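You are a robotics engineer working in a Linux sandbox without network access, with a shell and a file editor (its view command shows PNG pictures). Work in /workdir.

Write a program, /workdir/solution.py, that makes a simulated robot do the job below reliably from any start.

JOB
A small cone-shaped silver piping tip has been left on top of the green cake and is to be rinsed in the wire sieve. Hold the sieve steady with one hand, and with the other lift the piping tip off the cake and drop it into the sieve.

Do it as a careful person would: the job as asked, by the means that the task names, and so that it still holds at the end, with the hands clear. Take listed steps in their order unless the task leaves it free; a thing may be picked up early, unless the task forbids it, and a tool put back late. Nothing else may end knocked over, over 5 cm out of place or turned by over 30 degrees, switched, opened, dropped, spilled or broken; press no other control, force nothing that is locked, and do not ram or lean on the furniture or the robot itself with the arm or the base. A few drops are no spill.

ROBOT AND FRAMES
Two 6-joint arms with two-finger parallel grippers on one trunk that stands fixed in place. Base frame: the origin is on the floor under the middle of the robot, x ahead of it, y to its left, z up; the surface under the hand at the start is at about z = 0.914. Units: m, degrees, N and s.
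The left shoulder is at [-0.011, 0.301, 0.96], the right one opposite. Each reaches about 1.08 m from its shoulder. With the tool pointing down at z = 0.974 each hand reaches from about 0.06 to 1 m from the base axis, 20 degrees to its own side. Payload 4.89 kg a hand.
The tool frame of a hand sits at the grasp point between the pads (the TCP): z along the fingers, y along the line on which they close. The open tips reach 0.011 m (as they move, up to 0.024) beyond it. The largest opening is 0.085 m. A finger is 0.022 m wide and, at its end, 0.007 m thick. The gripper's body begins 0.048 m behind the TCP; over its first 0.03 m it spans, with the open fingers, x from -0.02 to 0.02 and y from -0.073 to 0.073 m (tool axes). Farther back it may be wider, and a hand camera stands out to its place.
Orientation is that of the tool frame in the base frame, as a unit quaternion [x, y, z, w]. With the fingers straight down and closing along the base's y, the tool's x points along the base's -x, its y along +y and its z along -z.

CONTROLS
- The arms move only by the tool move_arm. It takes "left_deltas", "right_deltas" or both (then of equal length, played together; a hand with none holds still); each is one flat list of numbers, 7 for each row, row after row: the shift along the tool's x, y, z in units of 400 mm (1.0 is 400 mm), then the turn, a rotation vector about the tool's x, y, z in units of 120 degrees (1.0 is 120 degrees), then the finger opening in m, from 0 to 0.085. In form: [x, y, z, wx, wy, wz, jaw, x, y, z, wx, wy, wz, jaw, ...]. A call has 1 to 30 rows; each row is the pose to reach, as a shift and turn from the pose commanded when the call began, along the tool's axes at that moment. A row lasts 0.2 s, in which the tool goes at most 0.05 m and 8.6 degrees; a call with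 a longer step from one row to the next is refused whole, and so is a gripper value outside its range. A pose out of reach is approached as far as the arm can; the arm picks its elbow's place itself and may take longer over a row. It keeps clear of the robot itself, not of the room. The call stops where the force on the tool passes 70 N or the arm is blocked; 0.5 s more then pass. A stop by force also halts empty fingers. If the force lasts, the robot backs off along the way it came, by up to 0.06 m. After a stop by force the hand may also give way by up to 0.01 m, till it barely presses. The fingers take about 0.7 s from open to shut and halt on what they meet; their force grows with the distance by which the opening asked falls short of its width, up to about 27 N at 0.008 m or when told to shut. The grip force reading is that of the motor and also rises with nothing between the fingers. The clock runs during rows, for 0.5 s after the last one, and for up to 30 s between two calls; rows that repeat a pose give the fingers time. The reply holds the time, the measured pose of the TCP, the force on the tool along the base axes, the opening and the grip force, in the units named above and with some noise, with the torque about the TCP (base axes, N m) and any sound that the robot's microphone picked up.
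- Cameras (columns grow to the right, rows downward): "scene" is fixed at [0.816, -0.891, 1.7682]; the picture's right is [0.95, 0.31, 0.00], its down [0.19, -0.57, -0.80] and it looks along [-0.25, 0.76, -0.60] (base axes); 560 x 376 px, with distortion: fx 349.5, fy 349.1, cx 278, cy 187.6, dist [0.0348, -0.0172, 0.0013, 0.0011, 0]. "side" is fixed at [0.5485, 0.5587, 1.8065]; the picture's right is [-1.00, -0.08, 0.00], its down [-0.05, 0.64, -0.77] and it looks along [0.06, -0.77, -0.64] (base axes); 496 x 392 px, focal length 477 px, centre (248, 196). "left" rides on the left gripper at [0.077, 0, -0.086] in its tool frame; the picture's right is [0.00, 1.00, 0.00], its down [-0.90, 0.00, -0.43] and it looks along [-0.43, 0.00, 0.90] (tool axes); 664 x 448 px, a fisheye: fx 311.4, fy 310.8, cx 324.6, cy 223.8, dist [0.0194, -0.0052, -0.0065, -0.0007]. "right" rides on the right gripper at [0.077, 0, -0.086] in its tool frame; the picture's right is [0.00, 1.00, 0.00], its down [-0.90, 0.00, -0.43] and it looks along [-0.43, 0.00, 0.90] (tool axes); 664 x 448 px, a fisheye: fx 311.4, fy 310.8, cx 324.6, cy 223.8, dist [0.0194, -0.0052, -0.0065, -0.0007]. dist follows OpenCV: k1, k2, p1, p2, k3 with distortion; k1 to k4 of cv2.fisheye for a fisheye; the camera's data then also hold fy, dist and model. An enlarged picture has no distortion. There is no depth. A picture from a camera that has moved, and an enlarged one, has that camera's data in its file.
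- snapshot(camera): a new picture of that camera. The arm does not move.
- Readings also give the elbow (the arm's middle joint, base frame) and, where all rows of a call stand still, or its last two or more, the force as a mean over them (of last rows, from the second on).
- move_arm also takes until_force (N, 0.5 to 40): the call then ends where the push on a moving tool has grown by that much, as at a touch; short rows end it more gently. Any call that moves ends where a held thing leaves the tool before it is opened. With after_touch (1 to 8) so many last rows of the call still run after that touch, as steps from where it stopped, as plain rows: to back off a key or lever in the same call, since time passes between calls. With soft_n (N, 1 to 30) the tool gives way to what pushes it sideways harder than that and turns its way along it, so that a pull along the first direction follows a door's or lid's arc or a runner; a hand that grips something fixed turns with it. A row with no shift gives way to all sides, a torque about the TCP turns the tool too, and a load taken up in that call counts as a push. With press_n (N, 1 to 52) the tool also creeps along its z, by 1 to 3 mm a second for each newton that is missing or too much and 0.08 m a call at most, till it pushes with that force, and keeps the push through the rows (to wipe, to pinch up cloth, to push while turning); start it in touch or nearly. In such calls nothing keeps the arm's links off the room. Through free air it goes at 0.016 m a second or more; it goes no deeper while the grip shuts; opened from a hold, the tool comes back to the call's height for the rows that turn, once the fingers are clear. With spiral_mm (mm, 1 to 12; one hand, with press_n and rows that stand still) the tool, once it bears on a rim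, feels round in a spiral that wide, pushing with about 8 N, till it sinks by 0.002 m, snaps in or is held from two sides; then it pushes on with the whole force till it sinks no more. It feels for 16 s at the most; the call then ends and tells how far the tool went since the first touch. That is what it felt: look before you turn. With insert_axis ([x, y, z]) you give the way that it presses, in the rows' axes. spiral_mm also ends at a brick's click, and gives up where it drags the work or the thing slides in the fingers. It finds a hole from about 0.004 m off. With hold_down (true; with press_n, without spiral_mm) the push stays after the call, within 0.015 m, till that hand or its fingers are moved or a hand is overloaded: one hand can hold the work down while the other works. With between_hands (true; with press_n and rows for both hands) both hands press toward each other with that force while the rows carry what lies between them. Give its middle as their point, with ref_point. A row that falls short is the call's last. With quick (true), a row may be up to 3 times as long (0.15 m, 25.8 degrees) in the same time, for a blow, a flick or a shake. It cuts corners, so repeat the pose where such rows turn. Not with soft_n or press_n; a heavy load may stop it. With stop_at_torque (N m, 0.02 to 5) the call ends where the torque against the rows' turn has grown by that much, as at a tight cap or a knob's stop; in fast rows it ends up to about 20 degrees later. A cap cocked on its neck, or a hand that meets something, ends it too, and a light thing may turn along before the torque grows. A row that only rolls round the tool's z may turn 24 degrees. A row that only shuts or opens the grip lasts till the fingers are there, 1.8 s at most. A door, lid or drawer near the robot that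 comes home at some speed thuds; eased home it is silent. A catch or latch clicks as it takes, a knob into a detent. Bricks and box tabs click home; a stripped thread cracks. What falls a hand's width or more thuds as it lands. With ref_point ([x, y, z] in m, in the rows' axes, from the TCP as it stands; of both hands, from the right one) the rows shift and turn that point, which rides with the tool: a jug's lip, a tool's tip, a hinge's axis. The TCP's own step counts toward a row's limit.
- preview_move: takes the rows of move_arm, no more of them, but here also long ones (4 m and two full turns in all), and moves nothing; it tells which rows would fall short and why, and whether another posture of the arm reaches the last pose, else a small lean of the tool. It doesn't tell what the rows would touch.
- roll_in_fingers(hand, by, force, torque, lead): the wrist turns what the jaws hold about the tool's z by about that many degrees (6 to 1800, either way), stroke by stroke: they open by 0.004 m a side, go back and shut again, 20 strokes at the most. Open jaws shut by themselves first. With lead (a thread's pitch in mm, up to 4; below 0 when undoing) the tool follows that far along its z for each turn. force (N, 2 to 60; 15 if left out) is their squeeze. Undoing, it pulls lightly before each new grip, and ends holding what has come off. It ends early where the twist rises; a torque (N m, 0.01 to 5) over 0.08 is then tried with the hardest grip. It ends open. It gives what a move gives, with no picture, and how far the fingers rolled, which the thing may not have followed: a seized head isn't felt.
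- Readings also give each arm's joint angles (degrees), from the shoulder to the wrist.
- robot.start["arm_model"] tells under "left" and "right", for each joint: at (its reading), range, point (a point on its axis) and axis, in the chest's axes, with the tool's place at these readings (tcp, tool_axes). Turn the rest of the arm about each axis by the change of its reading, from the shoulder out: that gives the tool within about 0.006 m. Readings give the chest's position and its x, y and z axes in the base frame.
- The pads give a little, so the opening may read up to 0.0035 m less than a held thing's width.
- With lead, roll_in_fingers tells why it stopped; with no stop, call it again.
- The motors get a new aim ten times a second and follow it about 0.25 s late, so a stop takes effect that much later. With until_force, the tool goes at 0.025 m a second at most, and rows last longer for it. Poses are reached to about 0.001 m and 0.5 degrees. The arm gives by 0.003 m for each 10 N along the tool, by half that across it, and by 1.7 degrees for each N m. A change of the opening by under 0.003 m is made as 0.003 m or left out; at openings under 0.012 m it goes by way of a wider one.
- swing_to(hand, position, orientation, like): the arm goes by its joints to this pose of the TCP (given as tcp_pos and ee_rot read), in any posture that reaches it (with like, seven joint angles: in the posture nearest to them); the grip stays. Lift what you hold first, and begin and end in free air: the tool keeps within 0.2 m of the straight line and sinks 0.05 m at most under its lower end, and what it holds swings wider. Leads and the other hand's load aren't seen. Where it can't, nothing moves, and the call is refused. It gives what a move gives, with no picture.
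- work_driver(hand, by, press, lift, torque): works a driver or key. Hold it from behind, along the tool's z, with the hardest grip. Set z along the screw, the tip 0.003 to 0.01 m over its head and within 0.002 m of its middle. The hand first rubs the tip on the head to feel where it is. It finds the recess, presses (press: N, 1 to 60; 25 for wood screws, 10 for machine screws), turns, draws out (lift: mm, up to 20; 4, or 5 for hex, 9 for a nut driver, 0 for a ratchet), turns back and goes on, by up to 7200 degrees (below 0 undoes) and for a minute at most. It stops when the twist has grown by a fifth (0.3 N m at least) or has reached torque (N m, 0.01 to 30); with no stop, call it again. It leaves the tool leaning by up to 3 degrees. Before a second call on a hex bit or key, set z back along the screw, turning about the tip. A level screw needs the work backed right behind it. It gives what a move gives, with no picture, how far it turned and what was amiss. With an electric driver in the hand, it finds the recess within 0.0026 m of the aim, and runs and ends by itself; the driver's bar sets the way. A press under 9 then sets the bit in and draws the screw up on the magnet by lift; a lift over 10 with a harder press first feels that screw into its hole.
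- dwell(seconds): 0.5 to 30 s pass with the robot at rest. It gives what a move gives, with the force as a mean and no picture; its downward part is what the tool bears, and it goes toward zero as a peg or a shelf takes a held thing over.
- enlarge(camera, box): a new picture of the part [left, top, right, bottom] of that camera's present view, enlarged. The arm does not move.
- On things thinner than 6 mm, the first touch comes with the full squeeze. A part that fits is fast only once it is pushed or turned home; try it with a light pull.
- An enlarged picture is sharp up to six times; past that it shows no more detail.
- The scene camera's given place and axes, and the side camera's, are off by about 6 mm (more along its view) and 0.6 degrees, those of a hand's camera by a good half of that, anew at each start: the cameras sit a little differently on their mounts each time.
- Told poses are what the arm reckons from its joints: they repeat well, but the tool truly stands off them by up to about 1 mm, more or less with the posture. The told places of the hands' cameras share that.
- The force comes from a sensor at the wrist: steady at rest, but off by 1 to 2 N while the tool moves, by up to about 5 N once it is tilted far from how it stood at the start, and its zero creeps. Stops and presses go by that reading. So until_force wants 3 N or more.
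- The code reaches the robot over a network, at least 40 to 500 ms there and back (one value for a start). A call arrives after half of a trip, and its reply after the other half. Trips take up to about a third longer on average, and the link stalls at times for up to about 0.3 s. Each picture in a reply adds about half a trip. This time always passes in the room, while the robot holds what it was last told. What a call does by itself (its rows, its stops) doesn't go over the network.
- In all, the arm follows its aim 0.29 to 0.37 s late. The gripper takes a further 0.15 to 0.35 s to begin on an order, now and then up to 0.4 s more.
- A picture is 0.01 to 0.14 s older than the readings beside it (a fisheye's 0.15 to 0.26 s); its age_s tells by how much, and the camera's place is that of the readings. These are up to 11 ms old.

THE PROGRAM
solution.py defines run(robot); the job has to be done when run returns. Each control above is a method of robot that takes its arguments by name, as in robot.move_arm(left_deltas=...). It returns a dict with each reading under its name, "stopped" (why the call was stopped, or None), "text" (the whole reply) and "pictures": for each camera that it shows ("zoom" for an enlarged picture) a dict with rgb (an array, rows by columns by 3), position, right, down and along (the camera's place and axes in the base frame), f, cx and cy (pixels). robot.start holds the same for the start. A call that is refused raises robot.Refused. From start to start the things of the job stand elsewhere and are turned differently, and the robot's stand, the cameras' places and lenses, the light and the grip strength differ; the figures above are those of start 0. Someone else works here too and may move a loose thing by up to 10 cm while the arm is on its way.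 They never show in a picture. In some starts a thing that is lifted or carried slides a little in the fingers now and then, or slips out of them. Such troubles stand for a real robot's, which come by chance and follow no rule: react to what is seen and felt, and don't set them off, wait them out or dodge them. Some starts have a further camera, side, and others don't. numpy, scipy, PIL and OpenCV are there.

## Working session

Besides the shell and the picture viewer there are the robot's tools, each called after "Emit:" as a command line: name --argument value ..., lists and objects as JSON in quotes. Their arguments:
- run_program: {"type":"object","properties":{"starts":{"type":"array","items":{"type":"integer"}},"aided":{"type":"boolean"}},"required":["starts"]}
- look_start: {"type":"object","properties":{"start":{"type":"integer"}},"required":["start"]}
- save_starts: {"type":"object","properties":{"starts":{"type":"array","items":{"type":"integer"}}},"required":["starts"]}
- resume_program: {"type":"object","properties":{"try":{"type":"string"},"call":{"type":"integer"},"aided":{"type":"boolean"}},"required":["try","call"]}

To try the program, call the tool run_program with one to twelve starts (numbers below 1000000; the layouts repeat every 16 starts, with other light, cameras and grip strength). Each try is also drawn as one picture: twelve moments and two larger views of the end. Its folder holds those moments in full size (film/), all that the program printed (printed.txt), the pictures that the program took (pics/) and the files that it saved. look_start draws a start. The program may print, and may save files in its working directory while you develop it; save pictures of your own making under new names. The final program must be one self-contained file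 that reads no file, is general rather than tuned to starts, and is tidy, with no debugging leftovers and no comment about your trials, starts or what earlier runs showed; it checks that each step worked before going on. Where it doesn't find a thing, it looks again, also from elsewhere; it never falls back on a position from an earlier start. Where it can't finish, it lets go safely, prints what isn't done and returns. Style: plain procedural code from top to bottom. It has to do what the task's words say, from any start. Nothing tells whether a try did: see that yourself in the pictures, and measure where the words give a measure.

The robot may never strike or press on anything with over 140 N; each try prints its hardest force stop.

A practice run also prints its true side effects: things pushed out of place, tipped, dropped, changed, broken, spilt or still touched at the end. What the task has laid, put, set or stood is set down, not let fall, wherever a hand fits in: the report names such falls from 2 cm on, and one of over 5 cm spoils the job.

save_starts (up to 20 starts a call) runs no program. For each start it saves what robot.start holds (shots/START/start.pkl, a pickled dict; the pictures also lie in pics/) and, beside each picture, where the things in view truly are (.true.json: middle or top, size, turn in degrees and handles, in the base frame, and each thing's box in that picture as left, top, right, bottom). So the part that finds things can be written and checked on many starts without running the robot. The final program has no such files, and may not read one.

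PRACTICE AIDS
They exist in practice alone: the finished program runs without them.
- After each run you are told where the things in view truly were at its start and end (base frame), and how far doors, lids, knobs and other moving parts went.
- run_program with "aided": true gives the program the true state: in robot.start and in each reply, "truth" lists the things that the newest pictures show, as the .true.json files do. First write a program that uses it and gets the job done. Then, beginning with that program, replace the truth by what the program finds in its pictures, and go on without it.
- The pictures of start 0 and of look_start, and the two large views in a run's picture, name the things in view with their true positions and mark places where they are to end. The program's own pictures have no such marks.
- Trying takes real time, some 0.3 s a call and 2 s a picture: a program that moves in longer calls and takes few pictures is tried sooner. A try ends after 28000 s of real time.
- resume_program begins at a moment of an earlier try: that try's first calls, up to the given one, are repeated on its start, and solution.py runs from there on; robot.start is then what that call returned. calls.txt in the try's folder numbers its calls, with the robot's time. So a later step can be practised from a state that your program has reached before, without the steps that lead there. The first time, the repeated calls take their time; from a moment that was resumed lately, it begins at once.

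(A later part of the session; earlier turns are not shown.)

Emit:
run_program --starts '[0,2,3,5]' --aided true

```text
start 0: the program ran to its end; ended at 64 s after 42 calls; force stops 0; side effects: none; picture: runs/006_start0/film.png
truly, at the start (base frame, m): sieve middle [0.476, -0.314, 0.96], turned -95.0 degrees; large star piping tip middle [0.819, 0.083, 1.218], turned 45.0 degrees
truly, at the end (base frame, m): sieve middle [0.475, -0.313, 0.96], turned -96.0 degrees; large star piping tip middle [0.471, -0.245, 0.94], turned -16.0 degrees; blue icing smoother middle [0.685, -0.459, 0.915], turned -87.0 degrees; white pearl dish middle [0.715, -0.24, 0.924], turned -90.0 degrees; pink icing comb middle [0.68, 0.0, 0.915], turned -90.0 degrees; large gold pearl middle [0.802, -0.351, 0.925], turned -90.0 degrees; large gold pearl middle [0.813, -0.343, 0.925], turned -90.0 degrees; grey pearl dish middle [0.815, -0.345, 0.924], turned -90.0 degrees; large gold pearl middle [0.821, -0.355, 0.925], turned -90.0 degrees; large gold pearl middle [0.811, -0.327, 0.925], turned -90.0 degrees; large gold pearl middle [0.827, -0.337, 0.925], turned -90.0 degrees; large gold pearl middle [0.835, -0.349, 0.925], turned -90.0 degrees; large gold pearl middle [0.825, -0.323, 0.925], turned -90.0 degrees; ramekin middle [0.875, -0.56, 0.937], turned -90.0 degrees
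truly, parts that move: turntable platter turns from 0 (shut) to 360 (open) degrees: 0 at the start, -0.1 to 0 on the way, -0.1 at the end
Done: the piping tip lies in the sieve.

start 2: the program ran to its end; ended at 61 s after 45 calls; force stops 0; side effects: none; picture: runs/006_start2/film.png
truly, at the start (base frame, m): sieve middle [0.502, -0.286, 0.96], turned -80.0 degrees; large star piping tip middle [0.832, 0.174, 1.218], turned 126.0 degrees
truly, at the end (base frame, m): sieve middle [0.503, -0.286, 0.96], turned -79.0 degrees; large star piping tip middle [0.493, -0.251, 0.929], turned 18.0 degrees; blue icing smoother middle [0.685, -0.409, 0.915], turned -87.0 degrees; large gold pearl middle [0.802, -0.301, 0.925], turned -90.0 degrees; white pearl dish middle [0.715, -0.19, 0.924], turned -90.0 degrees; large gold pearl middle [0.813, -0.293, 0.925], turned -90.0 degrees; large gold pearl middle [0.821, -0.305, 0.925], turned -90.0 degrees; grey pearl dish middle [0.815, -0.295, 0.924], turned -90.0 degrees; large gold pearl middle [0.812, -0.277, 0.925], turned -90.0 degrees; large gold pearl middle [0.827, -0.287, 0.925], turned -90.0 degrees; large gold pearl middle [0.835, -0.299, 0.925], turned -90.0 degrees; ramekin middle [0.875, -0.51, 0.937], turned -90.0 degrees; large gold pearl middle [0.825, -0.273, 0.925], turned -90.0 degrees; pink icing comb middle [0.68, 0.05, 0.915], turned -90.0 degrees; pink sugar flower middle [0.938, -0.406, 0.922], turned -57.0 degrees; yellow sugar flower middle [0.95, -0.368, 0.922], turned -56.0 degrees
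truly, parts that move: turntable platter turns from 0 (shut) to 360 (open) degrees: 0 at the start, 0 to 0 on the way, -0 at the end
Done: the piping tip lies in the sieve.

start 3: the program ran to its end; ended at 79 s after 42 calls; force stops 0; side effects: none; picture: runs/006_start3/film.png
truly, at the start (base frame, m): sieve middle [0.518, 0.057, 0.96], turned 98.0 degrees; large star piping tip middle [0.84, 0.102, 1.218], turned 94.0 degrees
truly, at the end (base frame, m): sieve middle [0.52, 0.057, 0.96], turned 98.0 degrees; large star piping tip middle [0.556, 0.0, 0.927], turned -168.0 degrees; small gold pearl middle [0.708, -0.202, 0.922], turned -90.0 degrees; small gold pearl middle [0.705, -0.214, 0.922], turned -90.0 degrees; small gold pearl middle [0.712, -0.209, 0.922], turned -90.0 degrees; small gold pearl middle [0.716, -0.193, 0.922], turned -90.0 degrees; white pearl dish middle [0.715, -0.19, 0.924], turned -90.0 degrees; small gold pearl middle [0.71, -0.222, 0.922], turned -90.0 degrees; small gold pearl middle [0.716, -0.202, 0.922], turned -90.0 degrees; small gold pearl middle [0.721, -0.211, 0.922], turned -90.0 degrees; small gold pearl middle [0.718, -0.219, 0.922], turned -90.0 degrees; small gold pearl middle [0.726, -0.19, 0.922], turned -90.0 degrees; small gold pearl middle [0.725, -0.203, 0.922], turned -90.0 degrees; small gold pearl middle [0.731, -0.197, 0.922], turned -90.0 degrees; small gold pearl middle [0.729, -0.21, 0.922], turned -90.0 degrees; small gold pearl middle [0.727, -0.22, 0.922], turned -90.0 degrees
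truly, parts that move: turntable platter turns from 0 (shut) to 360 (open) degrees: 0 at the start, 0 to 0 on the way, 0 at the end
Done: the piping tip lies in the sieve.

start 5: the program ran to its end; ended at 77 s after 42 calls; force stops 0; side effects: none; picture: runs/006_start5/film.png
truly, at the start (base frame, m): sieve middle [0.469, -0.136, 0.96], turned 89.0 degrees; large star piping tip middle [0.815, 0.08, 1.218], turned 19.0 degrees
truly, at the end (base frame, m): sieve middle [0.471, -0.136, 0.96], turned 89.0 degrees; large star piping tip middle [0.493, -0.192, 0.926], turned -166.0 degrees; blue icing smoother middle [0.635, -0.459, 0.915], turned -87.0 degrees; small gold pearl middle [0.655, -0.264, 0.922], turned -90.0 degrees; small gold pearl middle [0.66, -0.272, 0.922], turned -90.0 degrees; small gold pearl middle [0.658, -0.252, 0.922], turned -90.0 degrees; small gold pearl middle [0.662, -0.259, 0.922], turned -90.0 degrees; small gold pearl middle [0.668, -0.269, 0.922], turned -90.0 degrees; small gold pearl middle [0.671, -0.261, 0.922], turned -90.0 degrees; small gold pearl middle [0.677, -0.27, 0.922], turned -90.0 degrees; small gold pearl middle [0.666, -0.243, 0.922], turned -90.0 degrees; white pearl dish middle [0.665, -0.24, 0.924], turned -90.0 degrees; small gold pearl middle [0.675, -0.253, 0.922], turned -90.0 degrees; small gold pearl middle [0.679, -0.26, 0.922], turned -90.0 degrees; small gold pearl middle [0.684, -0.267, 0.922], turned -90.0 degrees; small gold pearl middle [0.676, -0.24, 0.922], turned -90.0 degrees
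truly, parts that move: turntable platter turns from 0 (shut) to 360 (open) degrees: 0 at the start, 0 to 0 on the way, 0 at the end
Done: the piping tip lies in the sieve.
```

```bash
cd /workdir && cat runs/006_start0/out.txt | cut -c1-260; echo; cat runs/006_start3/out.txt | cut -c1-260
```

```text
  pic 0 right:run/do_job/find_sieve eve[0.476, -0.314, 0.96]y-95.0t0 tip[0.819, 0.083, 1.218]y45.0t0
  sieve [0.476 -0.252 -95.5] 0.4809
3.3 l find_cake [0.3815, 0.0729, 1.3953] w0.0853 
  pic 1 left:run/do_job/find_cake eve[0.476, -0.314, 0.96]y-95.0t0 tip[0.819, 0.083, 1.218]y45.0t0
  cake [0.8804 0.1003 0] 0.8863
  travel right [0.4536 -0.4847 1.06 84.5 45] 0.02 0 0.02
8.0 r <genexpr> [0.4534, -0.4846, 1.0604] w0.0705 
  travel left [0.4867 -0.1928 1.177 -5.5 90] 0.02 0 0.02
11.2 l <genexpr> [0.4855, -0.1923, 1.1756] w0.0853 
  pic 2 left:do_job/hold_sieve/look_at_sieve eve[0.476, -0.314, 0.96]y-95.0t0 tip[0.819, 0.083, 1.218]y45.0t0
  pic 3 zoom:do_job/hold_sieve/look_at_sieve eve[0.476, -0.314, 0.96]y-95.0t0 tip[0.819, 0.083, 1.218]y45.0t0
  sieve [0.4805 -0.2495 -95.75] 0.6155
14.4 r hold_sieve [0.462, -0.4327, 0.9811] w0.0699 
  pic 4 left:do_job/hold_sieve/look_at_sieve eve[0.476, -0.314, 0.96]y-95.0t0 tip[0.819, 0.083, 1.218]y45.0t0
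  pic 5 zoom:do_job/hold_sieve/look_at_sieve eve[0.476, -0.314, 0.96]y-95.0t0 tip[0.819, 0.083, 1.218]y45.0t0
  sieve [0.48 -0.249 -95.75] 0.5757
18.0 r hold_sieve [0.462, -0.4327, 0.9812] w0.0261 
  pic 6 left:do_job/hold_sieve/look_at_sieve eve[0.475, -0.314, 0.96]y-96.0t1 tip[0.819, 0.083, 1.218]y45.0t0
  pic 7 zoom:do_job/hold_sieve/look_at_sieve eve[0.475, -0.314, 0.96]y-96.0t1 tip[0.819, 0.083, 1.218]y45.0t0
  sieve [0.4785 -0.2495 -95.75] 0.4219
  pic 8 left:run/do_job/note_surroundings eve[0.475, -0.314, 0.96]y-96.0t1 tip[0.819, 0.083, 1.218]y45.0t0
  pic 9 zoom:do_job/note_surroundings/bowl_picture eve[0.475, -0.314, 0.96]y-96.0t1 tip[0.819, 0.083, 1.218]y45.0t0
  travel left [0.5804 0.1003 1.37 0 68] 0.02 0 0.02
22.9 l <genexpr> [0.5811, 0.1001, 1.3697] w0.0853 
  pic 10 scene:run/do_job/note_surroundings eve[0.475, -0.313, 0.96]y-96.0t1 tip[0.819, 0.083, 1.218]y45.0t0
  pic 11 left:run/do_job/note_surroundings eve[0.475, -0.313, 0.96]y-96.0t1 tip[0.819, 0.083, 1.218]y45.0t0
  pic 12 side:run/do_job/note_surroundings eve[0.475, -0.313, 0.96]y-96.0t1 tip[0.819, 0.083, 1.218]y45.0t0
  cake [0.8805 0.1023 0] 0.9351
  travel left [0.5811 0.1001 1.37 -0.0218 68.1] 0.02 0 0.02
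25.2 l <genexpr> [0.5811, 0.0999, 1.3697] w0.0853 
  pic 13 left:do_job/find_tip_on_cake/tip_on_cake eve[0.475, -0.313, 0.96]y-96.0t1 tip[0.819, 0.083, 1.218]y45.0t0
  pic 14 zoom:find_tip_on_cake/tip_on_cake/tip_near eve[0.475, -0.313, 0.96]y-96.0t1 tip[0.819, 0.083, 1.218]y45.0t0
  tip [0.8151 0.0828 1.197] None 0.8169
  grip [0.8129 0.0828 1.226 0 45] 0.055
  travel left [0.7599 0.0828 1.279 0 45] 0.02 0 0.02
28.5 l <genexpr> [0.7596, 0.083, 1.2788] w0.0853 
  pic 15 left:do_job/pick_tip/tip_on_cake eve[0.475, -0.313, 0.96]y-96.0t1 tip[0.819, 0.083, 1.218]y45.0t0
  pic 16 zoom:pick_tip/tip_on_cake/tip_near eve[0.475, -0.313, 0.96]y-96.0t1 tip[0.819, 0.083, 1.218]y45.0t0
  tip [0.8175 0.0832 1.197] None 0.8102
  grip [0.8153 0.0832 1.226 0 45] 0.055
31.2 l pick_tip [0.7596, 0.083, 1.2789] w0.0551 
32.8 l pick_tip [0.7951, 0.0834, 1.2471] w0.0551 
35.2 l pick_tip [0.8148, 0.0832, 1.225] w0.0551 
37.2 l pick_tip [0.815, 0.0835, 1.226] w0.0223 
39.0 l pick_tip [0.8034, 0.083, 1.245] w0.0223 
40.8 l pick_tip [0.7134, 0.0832, 1.2461] w0.0223 
  drop [0.4775 -0.2594 0.96 -70.75 78] 0.01029
  travel left [0.4775 -0.2594 1.07 -70.75 78] 0.02 0 0.02
44.8 l <genexpr> [0.4782, -0.26, 1.0698] w0.0209 
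46.8 l drop_in_sieve [0.478, -0.2601, 0.9848] w0.0209 
49.0 l drop_in_sieve [0.4777, -0.2594, 0.9601] w0.0209 
51.0 l drop_in_sieve [0.4777, -0.2593, 0.9601] w0.0429 
53.2 l drop_in_sieve [0.4766, -0.2593, 1.0701] w0.0429 
  travel left [0.4856 -0.1921 1.176 -5.502 90.01] 0.02 0 0.02
58.6 l <genexpr> [0.4866, -0.1918, 1.1757] w0.0853 
  pic 17 left:run/do_job/tip_is_in_sieve eve[0.475, -0.313, 0.96]y-96.0t1 tip[0.471, -0.245, 0.94]y-16.0t6
  pic 18 zoom:do_job/tip_is_in_sieve/bowl_picture eve[0.475, -0.313, 0.96]y-96.0t1 tip[0.471, -0.245, 0.94]y-16.0t6
  bowl 874.1
61.6 r let_go_of_sieve [0.462, -0.4324, 0.9805] w0.0696 
63.6 r let_go_of_sieve [0.4568, -0.4822, 1.0607] w0.0696 

  pic 0 right:run/do_job/find_sieve eve[0.518, 0.057, 0.96]y98.0t0 tip[0.84, 0.102, 1.218]y94.0t0
  sieve [0.522 -0.007 98] 0.5086
4.0 l find_cake [0.3291, 0.2061, 1.3944] w0.085 
  pic 1 left:run/do_job/find_cake eve[0.518, 0.057, 0.96]y98.0t0 tip[0.84, 0.102, 1.218]y94.0t0
  cake [0.8773 0.1526 0] 0.8566
  travel right [0.5448 -0.1692 1.091 98 45] 0.02 0 0.02
9.6 r <genexpr> [0.5447, -0.169, 1.0913] w0.0706 
  travel left [0.5186 0.0531 1.177 8 90] 0.02 0 0.02
13.1 l <genexpr> [0.5187, 0.0529, 1.1767] w0.085 
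  pic 2 left:do_job/hold_sieve/look_at_sieve eve[0.518, 0.057, 0.96]y98.0t0 tip[0.84, 0.102, 1.218]y94.0t0
  pic 3 zoom:do_job/hold_sieve/look_at_sieve eve[0.518, 0.057, 0.96]y98.0t0 tip[0.84, 0.102, 1.218]y94.0t0
  sieve [0.5255 -0.005 98.5] 0.708
17.5 r hold_sieve [0.542, -0.1169, 1.0116] w0.0706 
  pic 4 left:do_job/hold_sieve/look_at_sieve eve[0.518, 0.057, 0.96]y98.0t0 tip[0.84, 0.102, 1.218]y94.0t0
  pic 5 zoom:do_job/hold_sieve/look_at_sieve eve[0.518, 0.057, 0.96]y98.0t0 tip[0.84, 0.102, 1.218]y94.0t0
  sieve [0.526 -0.005 98.75] 0.6841
22.2 r hold_sieve [0.542, -0.117, 1.0117] w0.0339 
  pic 6 left:do_job/hold_sieve/look_at_sieve eve[0.518, 0.057, 0.96]y98.0t0 tip[0.84, 0.102, 1.218]y94.0t0
  pic 7 zoom:do_job/hold_sieve/look_at_sieve eve[0.518, 0.057, 0.96]y98.0t0 tip[0.84, 0.102, 1.218]y94.0t0
  sieve [0.526 -0.005 98.5] 0.6571
  pic 8 left:run/do_job/note_surroundings eve[0.518, 0.057, 0.96]y98.0t0 tip[0.84, 0.102, 1.218]y94.0t0
  pic 9 zoom:do_job/note_surroundings/bowl_picture eve[0.518, 0.057, 0.96]y98.0t0 tip[0.84, 0.102, 1.218]y94.0t0
  travel left [0.5773 0.1526 1.37 0 68] 0.02 0 0.02
28.6 l <genexpr> [0.5775, 0.1536, 1.37] w0.085 
  pic 10 scene:run/do_job/note_surroundings eve[0.518, 0.057, 0.96]y98.0t0 tip[0.84, 0.102, 1.218]y94.0t0
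  pic 11 left:run/do_job/note_surroundings eve[0.518, 0.057, 0.96]y98.0t0 tip[0.84, 0.102, 1.218]y94.0t0
  pic 12 side:run/do_job/note_surroundings eve[0.518, 0.057, 0.96]y98.0t0 tip[0.84, 0.102, 1.218]y94.0t0
  cake [0.8797 0.1531 0] 0.9193
  travel left [0.5775 0.1536 1.37 0.2249 67.99] 0.02 0 0.02
32.5 l <genexpr> [0.5775, 0.1535, 1.3699] w0.085 
  pic 13 left:do_job/find_tip_on_cake/tip_on_cake eve[0.518, 0.057, 0.96]y98.0t0 tip[0.84, 0.102, 1.218]y94.0t0
  pic 14 zoom:find_tip_on_cake/tip_on_cake/tip_near eve[0.518, 0.057, 0.96]y98.0t0 tip[0.84, 0.102, 1.218]y94.0t0
  tip [0.8355 0.1034 1.197] None 0.8044
  grip [0.8333 0.1034 1.226 0 45] 0.055
  travel left [0.7802 0.1034 1.279 0 45] 0.02 0 0.02
37.0 l <genexpr> [0.7804, 0.1026, 1.2783] w0.085 
  pic 15 left:do_job/pick_tip/tip_on_cake eve[0.518, 0.057, 0.96]y98.0t0 tip[0.84, 0.102, 1.218]y94.0t0
  pic 16 zoom:pick_tip/tip_on_cake/tip_near eve[0.518, 0.057, 0.96]y98.0t0 tip[0.84, 0.102, 1.218]y94.0t0
  tip [0.8351 0.1025 1.197] None 0.6182 [0.8406 0.1044 1.197] 0 0.4184
  grip [0.8329 0.1025 1.226 0 45] 0.055
42.7 l pick_tip [0.7801, 0.1027, 1.2782] w0.0554 
44.5 l pick_tip [0.8114, 0.1027, 1.247] w0.0554 
47.2 l pick_tip [0.833, 0.1021, 1.226] w0.0554 
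49.5 l pick_tip [0.8329, 0.1022, 1.2261] w0.0222 
51.5 l pick_tip [0.8212, 0.1028, 1.2458] w0.0222 
53.6 l pick_tip [0.7209, 0.1019, 1.2454] w0.0222 
  drop [0.5245 0.0049 0.96 -56.5 78] 0.0164
  travel left [0.5245 0.0049 1.07 -56.5 78] 0.02 0 0.02
57.4 l <genexpr> [0.5242, 0.0038, 1.0708] w0.0222 
59.6 l drop_in_sieve [0.5244, 0.0055, 0.9849] w0.0222 
62.1 l drop_in_sieve [0.5245, 0.005, 0.9595] w0.0222 
64.2 l drop_in_sieve [0.5245, 0.005, 0.9595] w0.0445 
66.7 l drop_in_sieve [0.5243, 0.0042, 1.0701] w0.0445 
  travel left [0.5185 0.0532 1.177 7.796 89.86] 0.02 0 0.02
72.8 l <genexpr> [0.5195, 0.0534, 1.1772] w0.085 
  pic 17 left:run/do_job/tip_is_in_sieve eve[0.518, 0.057, 0.96]y98.0t0 tip[0.552, 0.0, 0.928]y-168.0t92
  pic 18 zoom:do_job/tip_is_in_sieve/bowl_picture eve[0.518, 0.057, 0.96]y98.0t0 tip[0.552, 0.0, 0.928]y-168.0t92
  bowl 1051
76.6 r let_go_of_sieve [0.542, -0.117, 1.0117] w0.0698 
78.9 r let_go_of_sieve [0.55, -0.1672, 1.0914] w0.0698 
```

View /workdir/runs/006_start3/film.png

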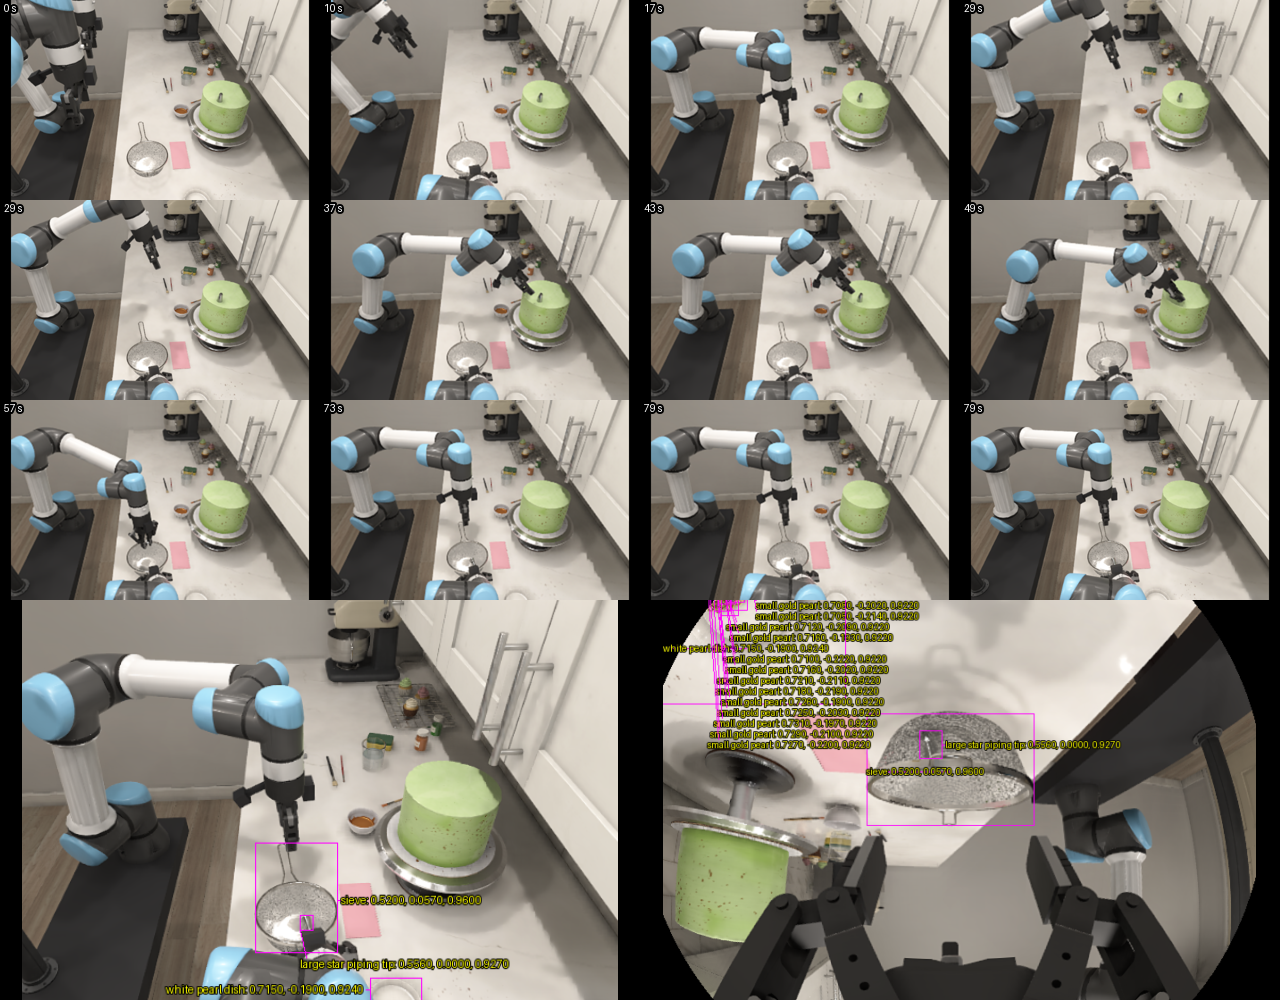

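Emit:
run_program --starts '[1,4,6,7,8,9,10,11,12,13,14,15]' --aided true

```text
start 1: the program ran to its end; ended at 68 s after 42 calls; force stops 0; side effects: none; picture: runs/007_start1/film.png
truly, at the start (base frame, m): sieve middle [0.464, -0.146, 0.96], turned -81.0 degrees; large star piping tip middle [0.859, 0.109, 1.218], turned -2.0 degrees
truly, at the end (base frame, m): sieve middle [0.464, -0.146, 0.96], turned -81.0 degrees; large star piping tip middle [0.466, -0.102, 0.928], turned -164.0 degrees; blue icing smoother middle [0.685, -0.409, 0.915], turned -87.0 degrees; small gold pearl middle [0.705, -0.214, 0.922], turned -90.0 degrees; small gold pearl middle [0.71, -0.222, 0.922], turned -90.0 degrees; small gold pearl middle [0.708, -0.202, 0.922], turned -90.0 degrees; small gold pearl middle [0.712, -0.209, 0.922], turned -90.0 degrees; small gold pearl middle [0.718, -0.219, 0.922], turned -90.0 degrees; small gold pearl middle [0.721, -0.211, 0.922], turned -90.0 degrees; small gold pearl middle [0.716, -0.202, 0.922], turned -90.0 degrees; small gold pearl middle [0.727, -0.22, 0.922], turned -90.0 degrees; small gold pearl middle [0.716, -0.193, 0.922], turned -90.0 degrees; white pearl dish middle [0.715, -0.19, 0.924], turned -90.0 degrees; small gold pearl middle [0.725, -0.203, 0.922], turned -90.0 degrees; small gold pearl middle [0.729, -0.21, 0.922], turned -90.0 degrees; small gold pearl middle [0.734, -0.217, 0.922], turned -90.0 degrees
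truly, parts that move: turntable platter turns from 0 (shut) to 360 (open) degrees: 0 at the start, 0 to 0 on the way, -0 at the end
Done: the piping tip lies in the sieve.

start 4: the program ran to its end; ended at 64 s after 42 calls; force stops 0; side effects: none; picture: runs/007_start4/film.png
truly, at the start (base frame, m): sieve middle [0.426, -0.234, 0.96], turned 107.0 degrees; large star piping tip middle [0.765, 0.161, 1.218], turned -115.0 degrees
truly, at the end (base frame, m): sieve middle [0.426, -0.234, 0.96], turned 107.0 degrees; large star piping tip middle [0.457, -0.286, 0.928], turned 16.0 degrees; blue icing smoother middle [0.635, -0.409, 0.915], turned -87.0 degrees; large gold pearl middle [0.752, -0.301, 0.925], turned -90.0 degrees; white pearl dish middle [0.665, -0.19, 0.924], turned -90.0 degrees; large gold pearl middle [0.763, -0.292, 0.925], turned -90.0 degrees; large gold pearl middle [0.772, -0.305, 0.925], turned -90.0 degrees; grey pearl dish middle [0.765, -0.295, 0.924], turned -90.0 degrees; large gold pearl middle [0.762, -0.277, 0.925], turned -90.0 degrees; large gold pearl middle [0.777, -0.287, 0.925], turned -90.0 degrees; large gold pearl middle [0.785, -0.299, 0.925], turned -90.0 degrees; large gold pearl middle [0.775, -0.272, 0.925], turned -90.0 degrees; ramekin middle [0.825, -0.51, 0.937], turned -90.0 degrees; pink sugar flower middle [0.888, -0.406, 0.922], turned -57.0 degrees; pink icing comb middle [0.63, 0.05, 0.915], turned -90.0 degrees; yellow sugar flower middle [0.9, -0.367, 0.922], turned -56.0 degrees
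truly, parts that move: turntable platter turns from 0 (shut) to 360 (open) degrees: 0 at the start, 0 to 0.1 on the way, 0.1 at the end
Done: the piping tip lies in the sieve.

start 6: the program ran to its end; ended at 70 s after 42 calls; force stops 0; side effects: none; picture: runs/007_start6/film.png
truly, at the start (base frame, m): sieve middle [0.533, -0.063, 0.96], turned 87.0 degrees; large star piping tip middle [0.832, 0.178, 1.218], turned 93.0 degrees
truly, at the end (base frame, m): sieve middle [0.533, -0.063, 0.96], turned 87.0 degrees; large star piping tip middle [0.54, -0.127, 0.928], turned 9.0 degrees; small gold pearl middle [0.705, -0.214, 0.922], turned -90.0 degrees; small gold pearl middle [0.71, -0.222, 0.922], turned -90.0 degrees; small gold pearl middle [0.708, -0.202, 0.922], turned -90.0 degrees; small gold pearl middle [0.712, -0.209, 0.922], turned -90.0 degrees; blue icing smoother middle [0.685, -0.409, 0.915], turned -87.0 degrees; small gold pearl middle [0.718, -0.219, 0.922], turned -90.0 degrees; small gold pearl middle [0.716, -0.202, 0.922], turned -90.0 degrees; small gold pearl middle [0.721, -0.211, 0.922], turned -90.0 degrees; small gold pearl middle [0.727, -0.22, 0.922], turned -90.0 degrees; small gold pearl middle [0.716, -0.193, 0.922], turned -90.0 degrees; white pearl dish middle [0.715, -0.19, 0.924], turned -90.0 degrees; small gold pearl middle [0.725, -0.203, 0.922], turned -90.0 degrees; small gold pearl middle [0.729, -0.21, 0.922], turned -90.0 degrees; small gold pearl middle [0.734, -0.217, 0.922], turned -90.0 degrees
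truly, parts that move: turntable platter turns from 0 (shut) to 360 (open) degrees: 0 at the start, 0 to 0 on the way, -0 at the end; wooden paint brush bristles turns from 0 (shut) to 55 (open) degrees: 0.3 at the start, 0.3 to 0.3 on the way, 0.3 at the end
Done: the piping tip lies in the sieve.

start 7: the program ran to its end; ended at 64 s after 42 calls; force stops 0; side effects: none; picture: runs/007_start7/film.png
truly, at the start (base frame, m): sieve middle [0.516, -0.037, 0.96], turned 86.0 degrees; large star piping tip middle [0.823, 0.151, 1.218], turned -95.0 degrees
truly, at the end (base frame, m): sieve middle [0.516, -0.037, 0.96], turned 86.0 degrees; large star piping tip middle [0.533, -0.089, 0.927], turned -143.0 degrees; blue icing smoother middle [0.685, -0.359, 0.915], turned -87.0 degrees; small gold pearl middle [0.705, -0.164, 0.922], turned -90.0 degrees; small gold pearl middle [0.71, -0.172, 0.922], turned -90.0 degrees; small gold pearl middle [0.708, -0.152, 0.922], turned -90.0 degrees; small gold pearl middle [0.718, -0.169, 0.922], turned -90.0 degrees; small gold pearl middle [0.721, -0.161, 0.922], turned -90.0 degrees; small gold pearl middle [0.727, -0.17, 0.922], turned -90.0 degrees; white pearl dish middle [0.715, -0.14, 0.924], turned -90.0 degrees; small gold pearl middle [0.729, -0.16, 0.922], turned -90.0 degrees; small gold pearl middle [0.738, -0.151, 0.922], turned -90.0 degrees; pink icing comb middle [0.68, 0.1, 0.915], turned -90.0 degrees; large gold pearl middle [0.802, -0.251, 0.925], turned -90.0 degrees; large gold pearl middle [0.812, -0.227, 0.925], turned -90.0 degrees; large gold pearl middle [0.813, -0.243, 0.925], turned -90.0 degrees
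truly, parts that move: turntable platter turns from 0 (shut) to 360 (open) degrees: 0 at the start, -0.1 to 0 on the way, -0.1 at the end
Done: the piping tip lies in the sieve.

start 8: the program ran to its end; ended at 60 s after 42 calls; force stops 0; side effects: none; picture: runs/007_start8/film.png
truly, at the start (base frame, m): sieve middle [0.464, -0.024, 0.96], turned -93.0 degrees; large star piping tip middle [0.829, 0.173, 1.218], turned 131.0 degrees
truly, at the end (base frame, m): sieve middle [0.464, -0.024, 0.96], turned -93.0 degrees; large star piping tip middle [0.47, 0.014, 0.929], turned 16.0 degrees; small gold pearl middle [0.658, -0.252, 0.922], turned -90.0 degrees; small gold pearl middle [0.655, -0.264, 0.922], turned -90.0 degrees; white pearl dish middle [0.665, -0.24, 0.924], turned -90.0 degrees; small gold pearl middle [0.666, -0.243, 0.922], turned -90.0 degrees; small gold pearl middle [0.662, -0.259, 0.922], turned -90.0 degrees; small gold pearl middle [0.666, -0.252, 0.922], turned -90.0 degrees; small gold pearl middle [0.676, -0.24, 0.922], turned -90.0 degrees; small gold pearl middle [0.671, -0.261, 0.922], turned -90.0 degrees; small gold pearl middle [0.675, -0.253, 0.922], turned -90.0 degrees; small gold pearl middle [0.681, -0.247, 0.922], turned -90.0 degrees; small gold pearl middle [0.679, -0.26, 0.922], turned -90.0 degrees; small gold pearl middle [0.687, -0.241, 0.922], turned -90.0 degrees; small gold pearl middle [0.688, -0.251, 0.922], turned -90.0 degrees; small gold pearl middle [0.695, -0.245, 0.922], turned -90.0 degrees
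truly, parts that move: turntable platter turns from 0 (shut) to 360 (open) degrees: 0 at the start, -0.1 to 0 on the way, -0 at the end; wooden paint brush bristles turns from 0 (shut) to 55 (open) degrees: 0.3 at the start, 0.3 to 0.3 on the way, 0.3 at the end
Done: the piping tip lies in the sieve.

start 9: the program ran to its end; ended at 78 s after 45 calls; force stops 0; side effects: none; picture: runs/007_start9/film.png
truly, at the start (base frame, m): sieve middle [0.536, -0.137, 0.96], turned 93.0 degrees; large star piping tip middle [0.887, 0.206, 1.218], turned 47.0 degrees
truly, at the end (base frame, m): sieve middle [0.538, -0.137, 0.96], turned 93.0 degrees; large star piping tip middle [0.564, -0.192, 0.927], turned -165.0 degrees; blue icing smoother middle [0.735, -0.409, 0.915], turned -87.0 degrees; small gold pearl middle [0.758, -0.202, 0.922], turned -90.0 degrees; small gold pearl middle [0.777, -0.22, 0.922], turned -90.0 degrees; white pearl dish middle [0.765, -0.19, 0.924], turned -90.0 degrees; large gold pearl middle [0.852, -0.301, 0.925], turned -90.0 degrees; large gold pearl middle [0.863, -0.293, 0.925], turned -90.0 degrees; large gold pearl middle [0.862, -0.277, 0.925], turned -90.0 degrees; grey pearl dish middle [0.865, -0.295, 0.924], turned -90.0 degrees; large gold pearl middle [0.871, -0.305, 0.925], turned -90.0 degrees; pink icing comb middle [0.73, 0.05, 0.915], turned -90.0 degrees; large gold pearl middle [0.877, -0.287, 0.925], turned -90.0 degrees; large gold pearl middle [0.875, -0.273, 0.925], turned -90.0 degrees; large gold pearl middle [0.885, -0.299, 0.925], turned -90.0 degrees; ramekin middle [0.925, -0.51, 0.937], turned -90.0 degrees
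truly, parts that move: turntable platter turns from 0 (shut) to 360 (open) degrees: 0 at the start, 0 to 0.1 on the way, 0.1 at the end
Done: the piping tip lies in the sieve.

start 10: the program ran to its end; ended at 67 s after 42 calls; force stops 0; side effects: none; picture: runs/007_start10/film.png
truly, at the start (base frame, m): sieve middle [0.515, -0.17, 0.96], turned 87.0 degrees; large star piping tip middle [0.818, 0.213, 1.218], turned 114.0 degrees
truly, at the end (base frame, m): sieve middle [0.517, -0.17, 0.96], turned 87.0 degrees; large star piping tip middle [0.532, -0.222, 0.926], turned 32.0 degrees; blue icing smoother middle [0.685, -0.359, 0.915], turned -87.0 degrees; white pearl dish middle [0.715, -0.14, 0.924], turned -90.0 degrees; large gold pearl middle [0.802, -0.251, 0.925], turned -90.0 degrees; large gold pearl middle [0.813, -0.243, 0.925], turned -90.0 degrees; large gold pearl middle [0.821, -0.255, 0.925], turned -90.0 degrees; grey pearl dish middle [0.815, -0.245, 0.924], turned -90.0 degrees; large gold pearl middle [0.812, -0.227, 0.925], turned -90.0 degrees; large gold pearl middle [0.827, -0.237, 0.925], turned -90.0 degrees; large gold pearl middle [0.835, -0.249, 0.925], turned -90.0 degrees; large gold pearl middle [0.825, -0.223, 0.925], turned -90.0 degrees; ramekin middle [0.875, -0.46, 0.937], turned -90.0 degrees; pink icing comb middle [0.68, 0.1, 0.915], turned -90.0 degrees
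truly, parts that move: turntable platter turns from 0 (shut) to 360 (open) degrees: 0 at the start, 0 to 0.1 on the way, 0.1 at the end
Done: the piping tip lies in the sieve.

start 11: the program ran to its end; ended at 60 s after 42 calls; force stops 0; side effects: none; picture: runs/007_start11/film.png
truly, at the start (base frame, m): sieve middle [0.574, -0.106, 0.96], turned -91.0 degrees; large star piping tip middle [0.91, 0.147, 1.218], turned -47.0 degrees
truly, at the end (base frame, m): sieve middle [0.573, -0.106, 0.96], turned -92.0 degrees; large star piping tip middle [0.57, -0.074, 0.93], turned -164.0 degrees; blue icing smoother middle [0.735, -0.359, 0.915], turned -87.0 degrees; small gold pearl middle [0.756, -0.164, 0.922], turned -90.0 degrees; small gold pearl middle [0.758, -0.152, 0.922], turned -90.0 degrees; small gold pearl middle [0.777, -0.17, 0.922], turned -90.0 degrees; white pearl dish middle [0.765, -0.14, 0.924], turned -90.0 degrees; small gold pearl middle [0.779, -0.16, 0.922], turned -90.0 degrees; small gold pearl middle [0.784, -0.167, 0.922], turned -90.0 degrees; small gold pearl middle [0.776, -0.14, 0.922], turned -90.0 degrees; large gold pearl middle [0.852, -0.251, 0.925], turned -90.0 degrees; pink icing comb middle [0.73, 0.1, 0.915], turned -90.0 degrees; large gold pearl middle [0.863, -0.242, 0.925], turned -90.0 degrees; large gold pearl middle [0.862, -0.227, 0.925], turned -90.0 degrees; grey pearl dish middle [0.865, -0.245, 0.924], turned -90.0 degrees; large gold pearl middle [0.872, -0.255, 0.925], turned -90.0 degrees
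truly, parts that move: turntable platter turns from 0 (shut) to 360 (open) degrees: 0 at the start, -0.1 to 0 on the way, -0.1 at the end
Done: the piping tip lies in the sieve.

start 12: the program ran to its end; ended at 62 s after 42 calls; force stops 0; side effects: none; picture: runs/007_start12/film.png
truly, at the start (base frame, m): sieve middle [0.496, -0.201, 0.96], turned 100.0 degrees; large star piping tip middle [0.849, 0.14, 1.218], turned 44.0 degrees
truly, at the end (base frame, m): sieve middle [0.498, -0.201, 0.96], turned 100.0 degrees; large star piping tip middle [0.535, -0.255, 0.927], turned -162.0 degrees; blue icing smoother middle [0.685, -0.459, 0.915], turned -87.0 degrees; small gold pearl middle [0.705, -0.264, 0.922], turned -90.0 degrees; small gold pearl middle [0.718, -0.269, 0.922], turned -90.0 degrees; small gold pearl middle [0.712, -0.259, 0.922], turned -90.0 degrees; small gold pearl middle [0.708, -0.252, 0.922], turned -90.0 degrees; small gold pearl middle [0.727, -0.27, 0.922], turned -90.0 degrees; small gold pearl middle [0.734, -0.267, 0.922], turned -90.0 degrees; small gold pearl middle [0.729, -0.26, 0.922], turned -90.0 degrees; white pearl dish middle [0.715, -0.24, 0.924], turned -90.0 degrees; small gold pearl middle [0.726, -0.24, 0.922], turned -90.0 degrees; large gold pearl middle [0.802, -0.351, 0.925], turned -90.0 degrees; large gold pearl middle [0.813, -0.343, 0.925], turned -90.0 degrees; large gold pearl middle [0.811, -0.327, 0.925], turned -90.0 degrees; grey pearl dish middle [0.815, -0.345, 0.924], turned -90.0 degrees
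truly, parts that move: turntable platter turns from 0 (shut) to 360 (open) degrees: 0 at the start, 0 to 0 on the way, 0 at the end
Done: the piping tip lies in the sieve.

start 13: the program ran to its end; ended at 58 s after 42 calls; force stops 0; side effects: none; picture: runs/007_start13/film.png
truly, at the start (base frame, m): sieve middle [0.484, -0.159, 0.96], turned 98.0 degrees; large star piping tip middle [0.815, 0.15, 1.218], turned 12.0 degrees
truly, at the end (base frame, m): sieve middle [0.484, -0.159, 0.96], turned 98.0 degrees; large star piping tip middle [0.513, -0.204, 0.927], turned -134.0 degrees; blue icing smoother middle [0.685, -0.409, 0.915], turned -87.0 degrees; small gold pearl middle [0.729, -0.21, 0.922], turned -90.0 degrees; white pearl dish middle [0.715, -0.19, 0.924], turned -90.0 degrees; small gold pearl middle [0.726, -0.19, 0.922], turned -90.0 degrees; large gold pearl middle [0.802, -0.301, 0.925], turned -90.0 degrees; large gold pearl middle [0.813, -0.293, 0.925], turned -90.0 degrees; large gold pearl middle [0.812, -0.277, 0.925], turned -90.0 degrees; grey pearl dish middle [0.815, -0.295, 0.924], turned -90.0 degrees; large gold pearl middle [0.821, -0.305, 0.925], turned -90.0 degrees; large gold pearl middle [0.827, -0.287, 0.925], turned -90.0 degrees; large gold pearl middle [0.825, -0.273, 0.925], turned -90.0 degrees; large gold pearl middle [0.835, -0.299, 0.925], turned -90.0 degrees; pink icing comb middle [0.68, 0.05, 0.915], turned -90.0 degrees; ramekin middle [0.875, -0.51, 0.937], turned -90.0 degrees
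truly, parts that move: turntable platter turns from 0 (shut) to 360 (open) degrees: 0 at the start, -0.1 to 0 on the way, -0.1 at the end
Done: the piping tip lies in the sieve.

start 14: the program ran to its end; ended at 66 s after 42 calls; force stops 0; side effects: none; picture: runs/007_start14/film.png
truly, at the start (base frame, m): sieve middle [0.504, -0.222, 0.96], turned 98.0 degrees; large star piping tip middle [0.846, 0.165, 1.218], turned 126.0 degrees
truly, at the end (base frame, m): sieve middle [0.504, -0.222, 0.96], turned 98.0 degrees; large star piping tip middle [0.524, -0.281, 0.928], turned 18.0 degrees; blue icing smoother middle [0.685, -0.459, 0.915], turned -87.0 degrees; white pearl dish middle [0.715, -0.24, 0.924], turned -90.0 degrees; large gold pearl middle [0.802, -0.351, 0.925], turned -90.0 degrees; large gold pearl middle [0.813, -0.343, 0.925], turned -90.0 degrees; grey pearl dish middle [0.815, -0.345, 0.924], turned -90.0 degrees; large gold pearl middle [0.821, -0.355, 0.925], turned -90.0 degrees; large gold pearl middle [0.811, -0.327, 0.925], turned -90.0 degrees; large gold pearl middle [0.827, -0.337, 0.925], turned -90.0 degrees; large gold pearl middle [0.825, -0.323, 0.925], turned -90.0 degrees; large gold pearl middle [0.835, -0.349, 0.925], turned -90.0 degrees; ramekin middle [0.875, -0.56, 0.937], turned -90.0 degrees; pink icing comb middle [0.68, 0.0, 0.915], turned -90.0 degrees; pink sugar flower middle [0.938, -0.456, 0.922], turned -57.0 degrees; yellow sugar flower middle [0.95, -0.418, 0.922], turned -56.0 degrees
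truly, parts that move: turntable platter turns from 0 (shut) to 360 (open) degrees: 0 at the start, -0.1 to 0.1 on the way, 0.1 at the end
Done: the piping tip lies in the sieve.

start 15: the program ran to its end; ended at 9 s after 4 calls; force stops 0; side effects: none; picture: runs/007_start15/film.png
truly, at the start (base frame, m): sieve middle [0.456, 0.065, 0.96], turned -87.0 degrees; large star piping tip middle [0.865, 0.17, 1.218], turned -111.0 degrees
truly, at the end (base frame, m): sieve middle [0.456, 0.065, 0.96], turned -87.0 degrees; large star piping tip middle [0.865, 0.17, 1.218], turned -111.0 degrees; white pearl dish middle [0.715, -0.19, 0.924], turned -90.0 degrees; pink icing comb middle [0.68, 0.05, 0.915], turned -90.0 degrees; blue icing smoother middle [0.685, -0.409, 0.915], turned -87.0 degrees; grey pearl dish middle [0.815, -0.295, 0.924], turned -90.0 degrees
Not done: the piping tip is not known to be in the sieve, because the left hand could not get over the sieve.
```

```bash
cd /workdir && cat runs/007_start15/out.txt | cut -c1-260; for s in 006_start2 007_start9; do echo == $s; sed -n '/find_tip_on_cake/,$p' runs/$s/out.txt | cut -c1-200 | head -32; done; grep -h "^  sieve\|^  cake\|^  bowl\|^  tip" runs/007_start*/out.txt | awk '{print $1, $NF}' | sort -k1,1 -k2,2n | awk '{a[$1]=a[$1]" "$2} END{for(k in a) print k, a[k]}'
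```

```text
  pic 0 right:run/do_job/find_sieve eve[0.456, 0.065, 0.96]y-87.0t0 tip[0.865, 0.17, 1.218]y-111.0t0
  sieve [0.452 0.1265 -87.5] 0.5174
3.9 l find_cake [0.3569, 0.3123, 1.3949] w0.0851 
  pic 1 left:run/do_job/find_cake eve[0.456, 0.065, 0.96]y-87.0t0 tip[0.865, 0.17, 1.218]y-111.0t0
  cake [0.8877 0.148 0] 0.7741
  travel right [0.4622 -0.1071 1.06 92.5 45] 0.02 0 0.02
9.1 r <genexpr> [0.4619, -0.1071, 1.0603] w0.0703 
  travel left [0.4544 0.1867 1.177 2.5 90] -1.002 0 -1.002
== 006_start2
  pic 13 left:do_job/find_tip_on_cake/tip_on_cake eve[0.503, -0.286, 0.96]y-79.0t0 tip[0.832, 0.174, 1.218]y126.0t0
  pic 14 zoom:find_tip_on_cake/tip_on_cake/tip_near eve[0.503, -0.286, 0.96]y-79.0t0 tip[0.832, 0.174, 1.218]y126.0t0
  tip [0.8351 0.1737 1.197] None 0.8369
  grip [0.8329 0.1737 1.226 0 45] 0.055
  travel left [0.7798 0.1737 1.279 0 45] 0.02 0 0.02
26.5 l <genexpr> [0.7803, 0.1734, 1.28] w0.0852 
  pic 15 left:do_job/pick_tip/tip_on_cake eve[0.503, -0.286, 0.96]y-79.0t0 tip[0.849, 0.124, 1.218]y124.0t0
  pic 16 zoom:pick_tip/tip_on_cake/tip_near eve[0.503, -0.286, 0.96]y-79.0t0 tip[0.849, 0.124, 1.218]y124.0t0
  tip [0.8509 0.1232 1.197] None 0.8725
  grip [0.8487 0.1232 1.226 0 45] 0.055
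  grip [0.8487 0.1232 1.226 0 45] 0.055
  travel left [0.7957 0.1232 1.279 0 45] 0.02 0 0.02
28.6 l <genexpr> [0.7961, 0.1229, 1.2783] w0.0852 
  pic 17 left:do_job/pick_tip/tip_on_cake eve[0.503, -0.286, 0.96]y-79.0t0 tip[0.849, 0.124, 1.218]y124.0t0
  pic 18 zoom:pick_tip/tip_on_cake/tip_near eve[0.503, -0.286, 0.96]y-79.0t0 tip[0.849, 0.124, 1.218]y124.0t0
  tip [0.8495 0.123 1.197] None 0.8031
  grip [0.8473 0.123 1.226 0 45] 0.055
30.8 l pick_tip [0.7962, 0.123, 1.2783] w0.0552 
32.3 l pick_tip [0.8264, 0.1234, 1.2474] w0.0552 
34.6 l pick_tip [0.8473, 0.1229, 1.2251] w0.0552 
36.4 l pick_tip [0.8473, 0.1229, 1.2252] w0.022 
38.1 l pick_tip [0.8353, 0.1227, 1.2461] w0.0216 
39.8 l pick_tip [0.7249, 0.1233, 1.2455] w0.0216 
  drop [0.494 -0.2358 0.96 -53.75 78] 0.01063
  travel left [0.494 -0.2358 1.07 -53.75 78] 0.02 0 0.02
43.5 l <genexpr> [0.494, -0.2353, 1.0688] w0.0216 
45.4 l drop_in_sieve [0.4945, -0.235, 0.9852] w0.0216 
47.5 l drop_in_sieve [0.4941, -0.2364, 0.9599] w0.0216 
49.1 l drop_in_sieve [0.4941, -0.2364, 0.9599] w0.0444 
51.2 l drop_in_sieve [0.4938, -0.2364, 1.0705] w0.0444 
  travel left [0.4822 -0.1627 1.176 9.756 90.12] 0.02 0 0.02
56.5 l <genexpr> [0.4819, -0.1622, 1.1758] w0.0848 
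== 007_start9
  pic 13 left:do_job/find_tip_on_cake/tip_on_cake eve[0.536, -0.137, 0.96]y93.0t0 tip[0.887, 0.206, 1.218]y47.0t0
  pic 14 zoom:find_tip_on_cake/tip_on_cake/tip_near eve[0.536, -0.137, 0.96]y93.0t0 tip[0.887, 0.206, 1.218]y47.0t0
  tip [0.8822 0.2036 1.197] None 0.8273
  grip [0.88 0.2036 1.226 0 45] 0.055
  travel left [0.827 0.2036 1.279 0 45] 0.02 0 0.02
35.1 l <genexpr> [0.8276, 0.2041, 1.2792] w0.0851 
  pic 15 left:do_job/pick_tip/tip_on_cake eve[0.536, -0.137, 0.96]y93.0t0 tip[0.888, 0.132, 1.218]y47.0t0
  pic 16 zoom:pick_tip/tip_on_cake/tip_near eve[0.536, -0.137, 0.96]y93.0t0 tip[0.888, 0.132, 1.218]y47.0t0
  tip [0.8852 0.1319 1.197] None 0.7976
  grip [0.883 0.1319 1.226 0 45] 0.055
  grip [0.883 0.1319 1.226 0 45] 0.055
  travel left [0.83 0.1319 1.279 0 45] 0.02 0 0.02
38.6 l <genexpr> [0.8301, 0.1319, 1.2787] w0.0851 
  pic 17 left:do_job/pick_tip/tip_on_cake eve[0.536, -0.137, 0.96]y93.0t0 tip[0.888, 0.132, 1.218]y47.0t0
  pic 18 zoom:pick_tip/tip_on_cake/tip_near eve[0.536, -0.137, 0.96]y93.0t0 tip[0.888, 0.132, 1.218]y47.0t0
  tip [0.8842 0.1305 1.197] None 0.7105
  grip [0.882 0.1305 1.226 0 45] 0.055
41.9 l pick_tip [0.8299, 0.1318, 1.279] w0.0551 
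43.8 l pick_tip [0.8611, 0.1309, 1.2468] w0.0551 
46.5 l pick_tip [0.8817, 0.1301, 1.2256] w0.0551 
48.9 l pick_tip [0.8816, 0.1301, 1.2258] w0.0226 
50.9 l pick_tip [0.8701, 0.1307, 1.2453] w0.0226 
53.0 l pick_tip [0.7598, 0.1309, 1.2462] w0.0218 
  drop [0.5378 -0.1895 0.96 -61.25 78] 0.01614
  travel left [0.5378 -0.1895 1.07 -61.25 78] 0.02 0 0.02
56.9 l <genexpr> [0.5378, -0.1903, 1.0707] w0.0211 
59.1 l drop_in_sieve [0.5378, -0.1896, 0.9848] w0.0211 
61.6 l drop_in_sieve [0.5377, -0.189, 0.9602] w0.0211 
63.8 l drop_in_sieve [0.5376, -0.189, 0.9603] w0.0437 
66.3 l drop_in_sieve [0.5384, -0.1891, 1.0702] w0.0437 
  travel left [0.5396 -0.136 1.179 3.208 89.88] 0.02 0 0.02
72.2 l <genexpr> [0.5402, -0.1364, 1.1782] w0.0851 
sieve  0.3756 0.3888 0.4246 0.4327 0.4366 0.4678 0.4893 0.4903 0.4903 0.5013 0.5134 0.5174 0.5412 0.5499 0.5632 0.5666 0.5688 0.5699 0.5741 0.5804 0.5828 0.5974 0.5977 0.5998 0.6055 0.6061 0.6091 0.614 0.6149 0.6214 0.6215 0.6224 0.6252 0.6288 0.6319 0.6321 0.6333 0.6378 0.6427 0.645 0.6479 0.6496 0.6505 0.6626 0.6719
cake  0.7602 0.7741 0.8126 0.8402 0.849 0.8563 0.8648 0.8755 0.8764 0.8804 0.8999 0.9031 0.9069 0.9139 0.925 0.9276 0.9289 0.937 0.9388 0.9525 0.9603 0.9617 0.9822
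tip  0.3805 0.662 0.6875 0.7063 0.7105 0.7151 0.7213 0.741 0.7572 0.782 0.7941 0.7976 0.8019 0.8042 0.8077 0.8165 0.8215 0.8227 0.8228 0.8273 0.839 0.8551 0.8754
bowl  732.4 758.9 766.3 946.1 995.7 1002 1047 1167 1225 1296 1342
```

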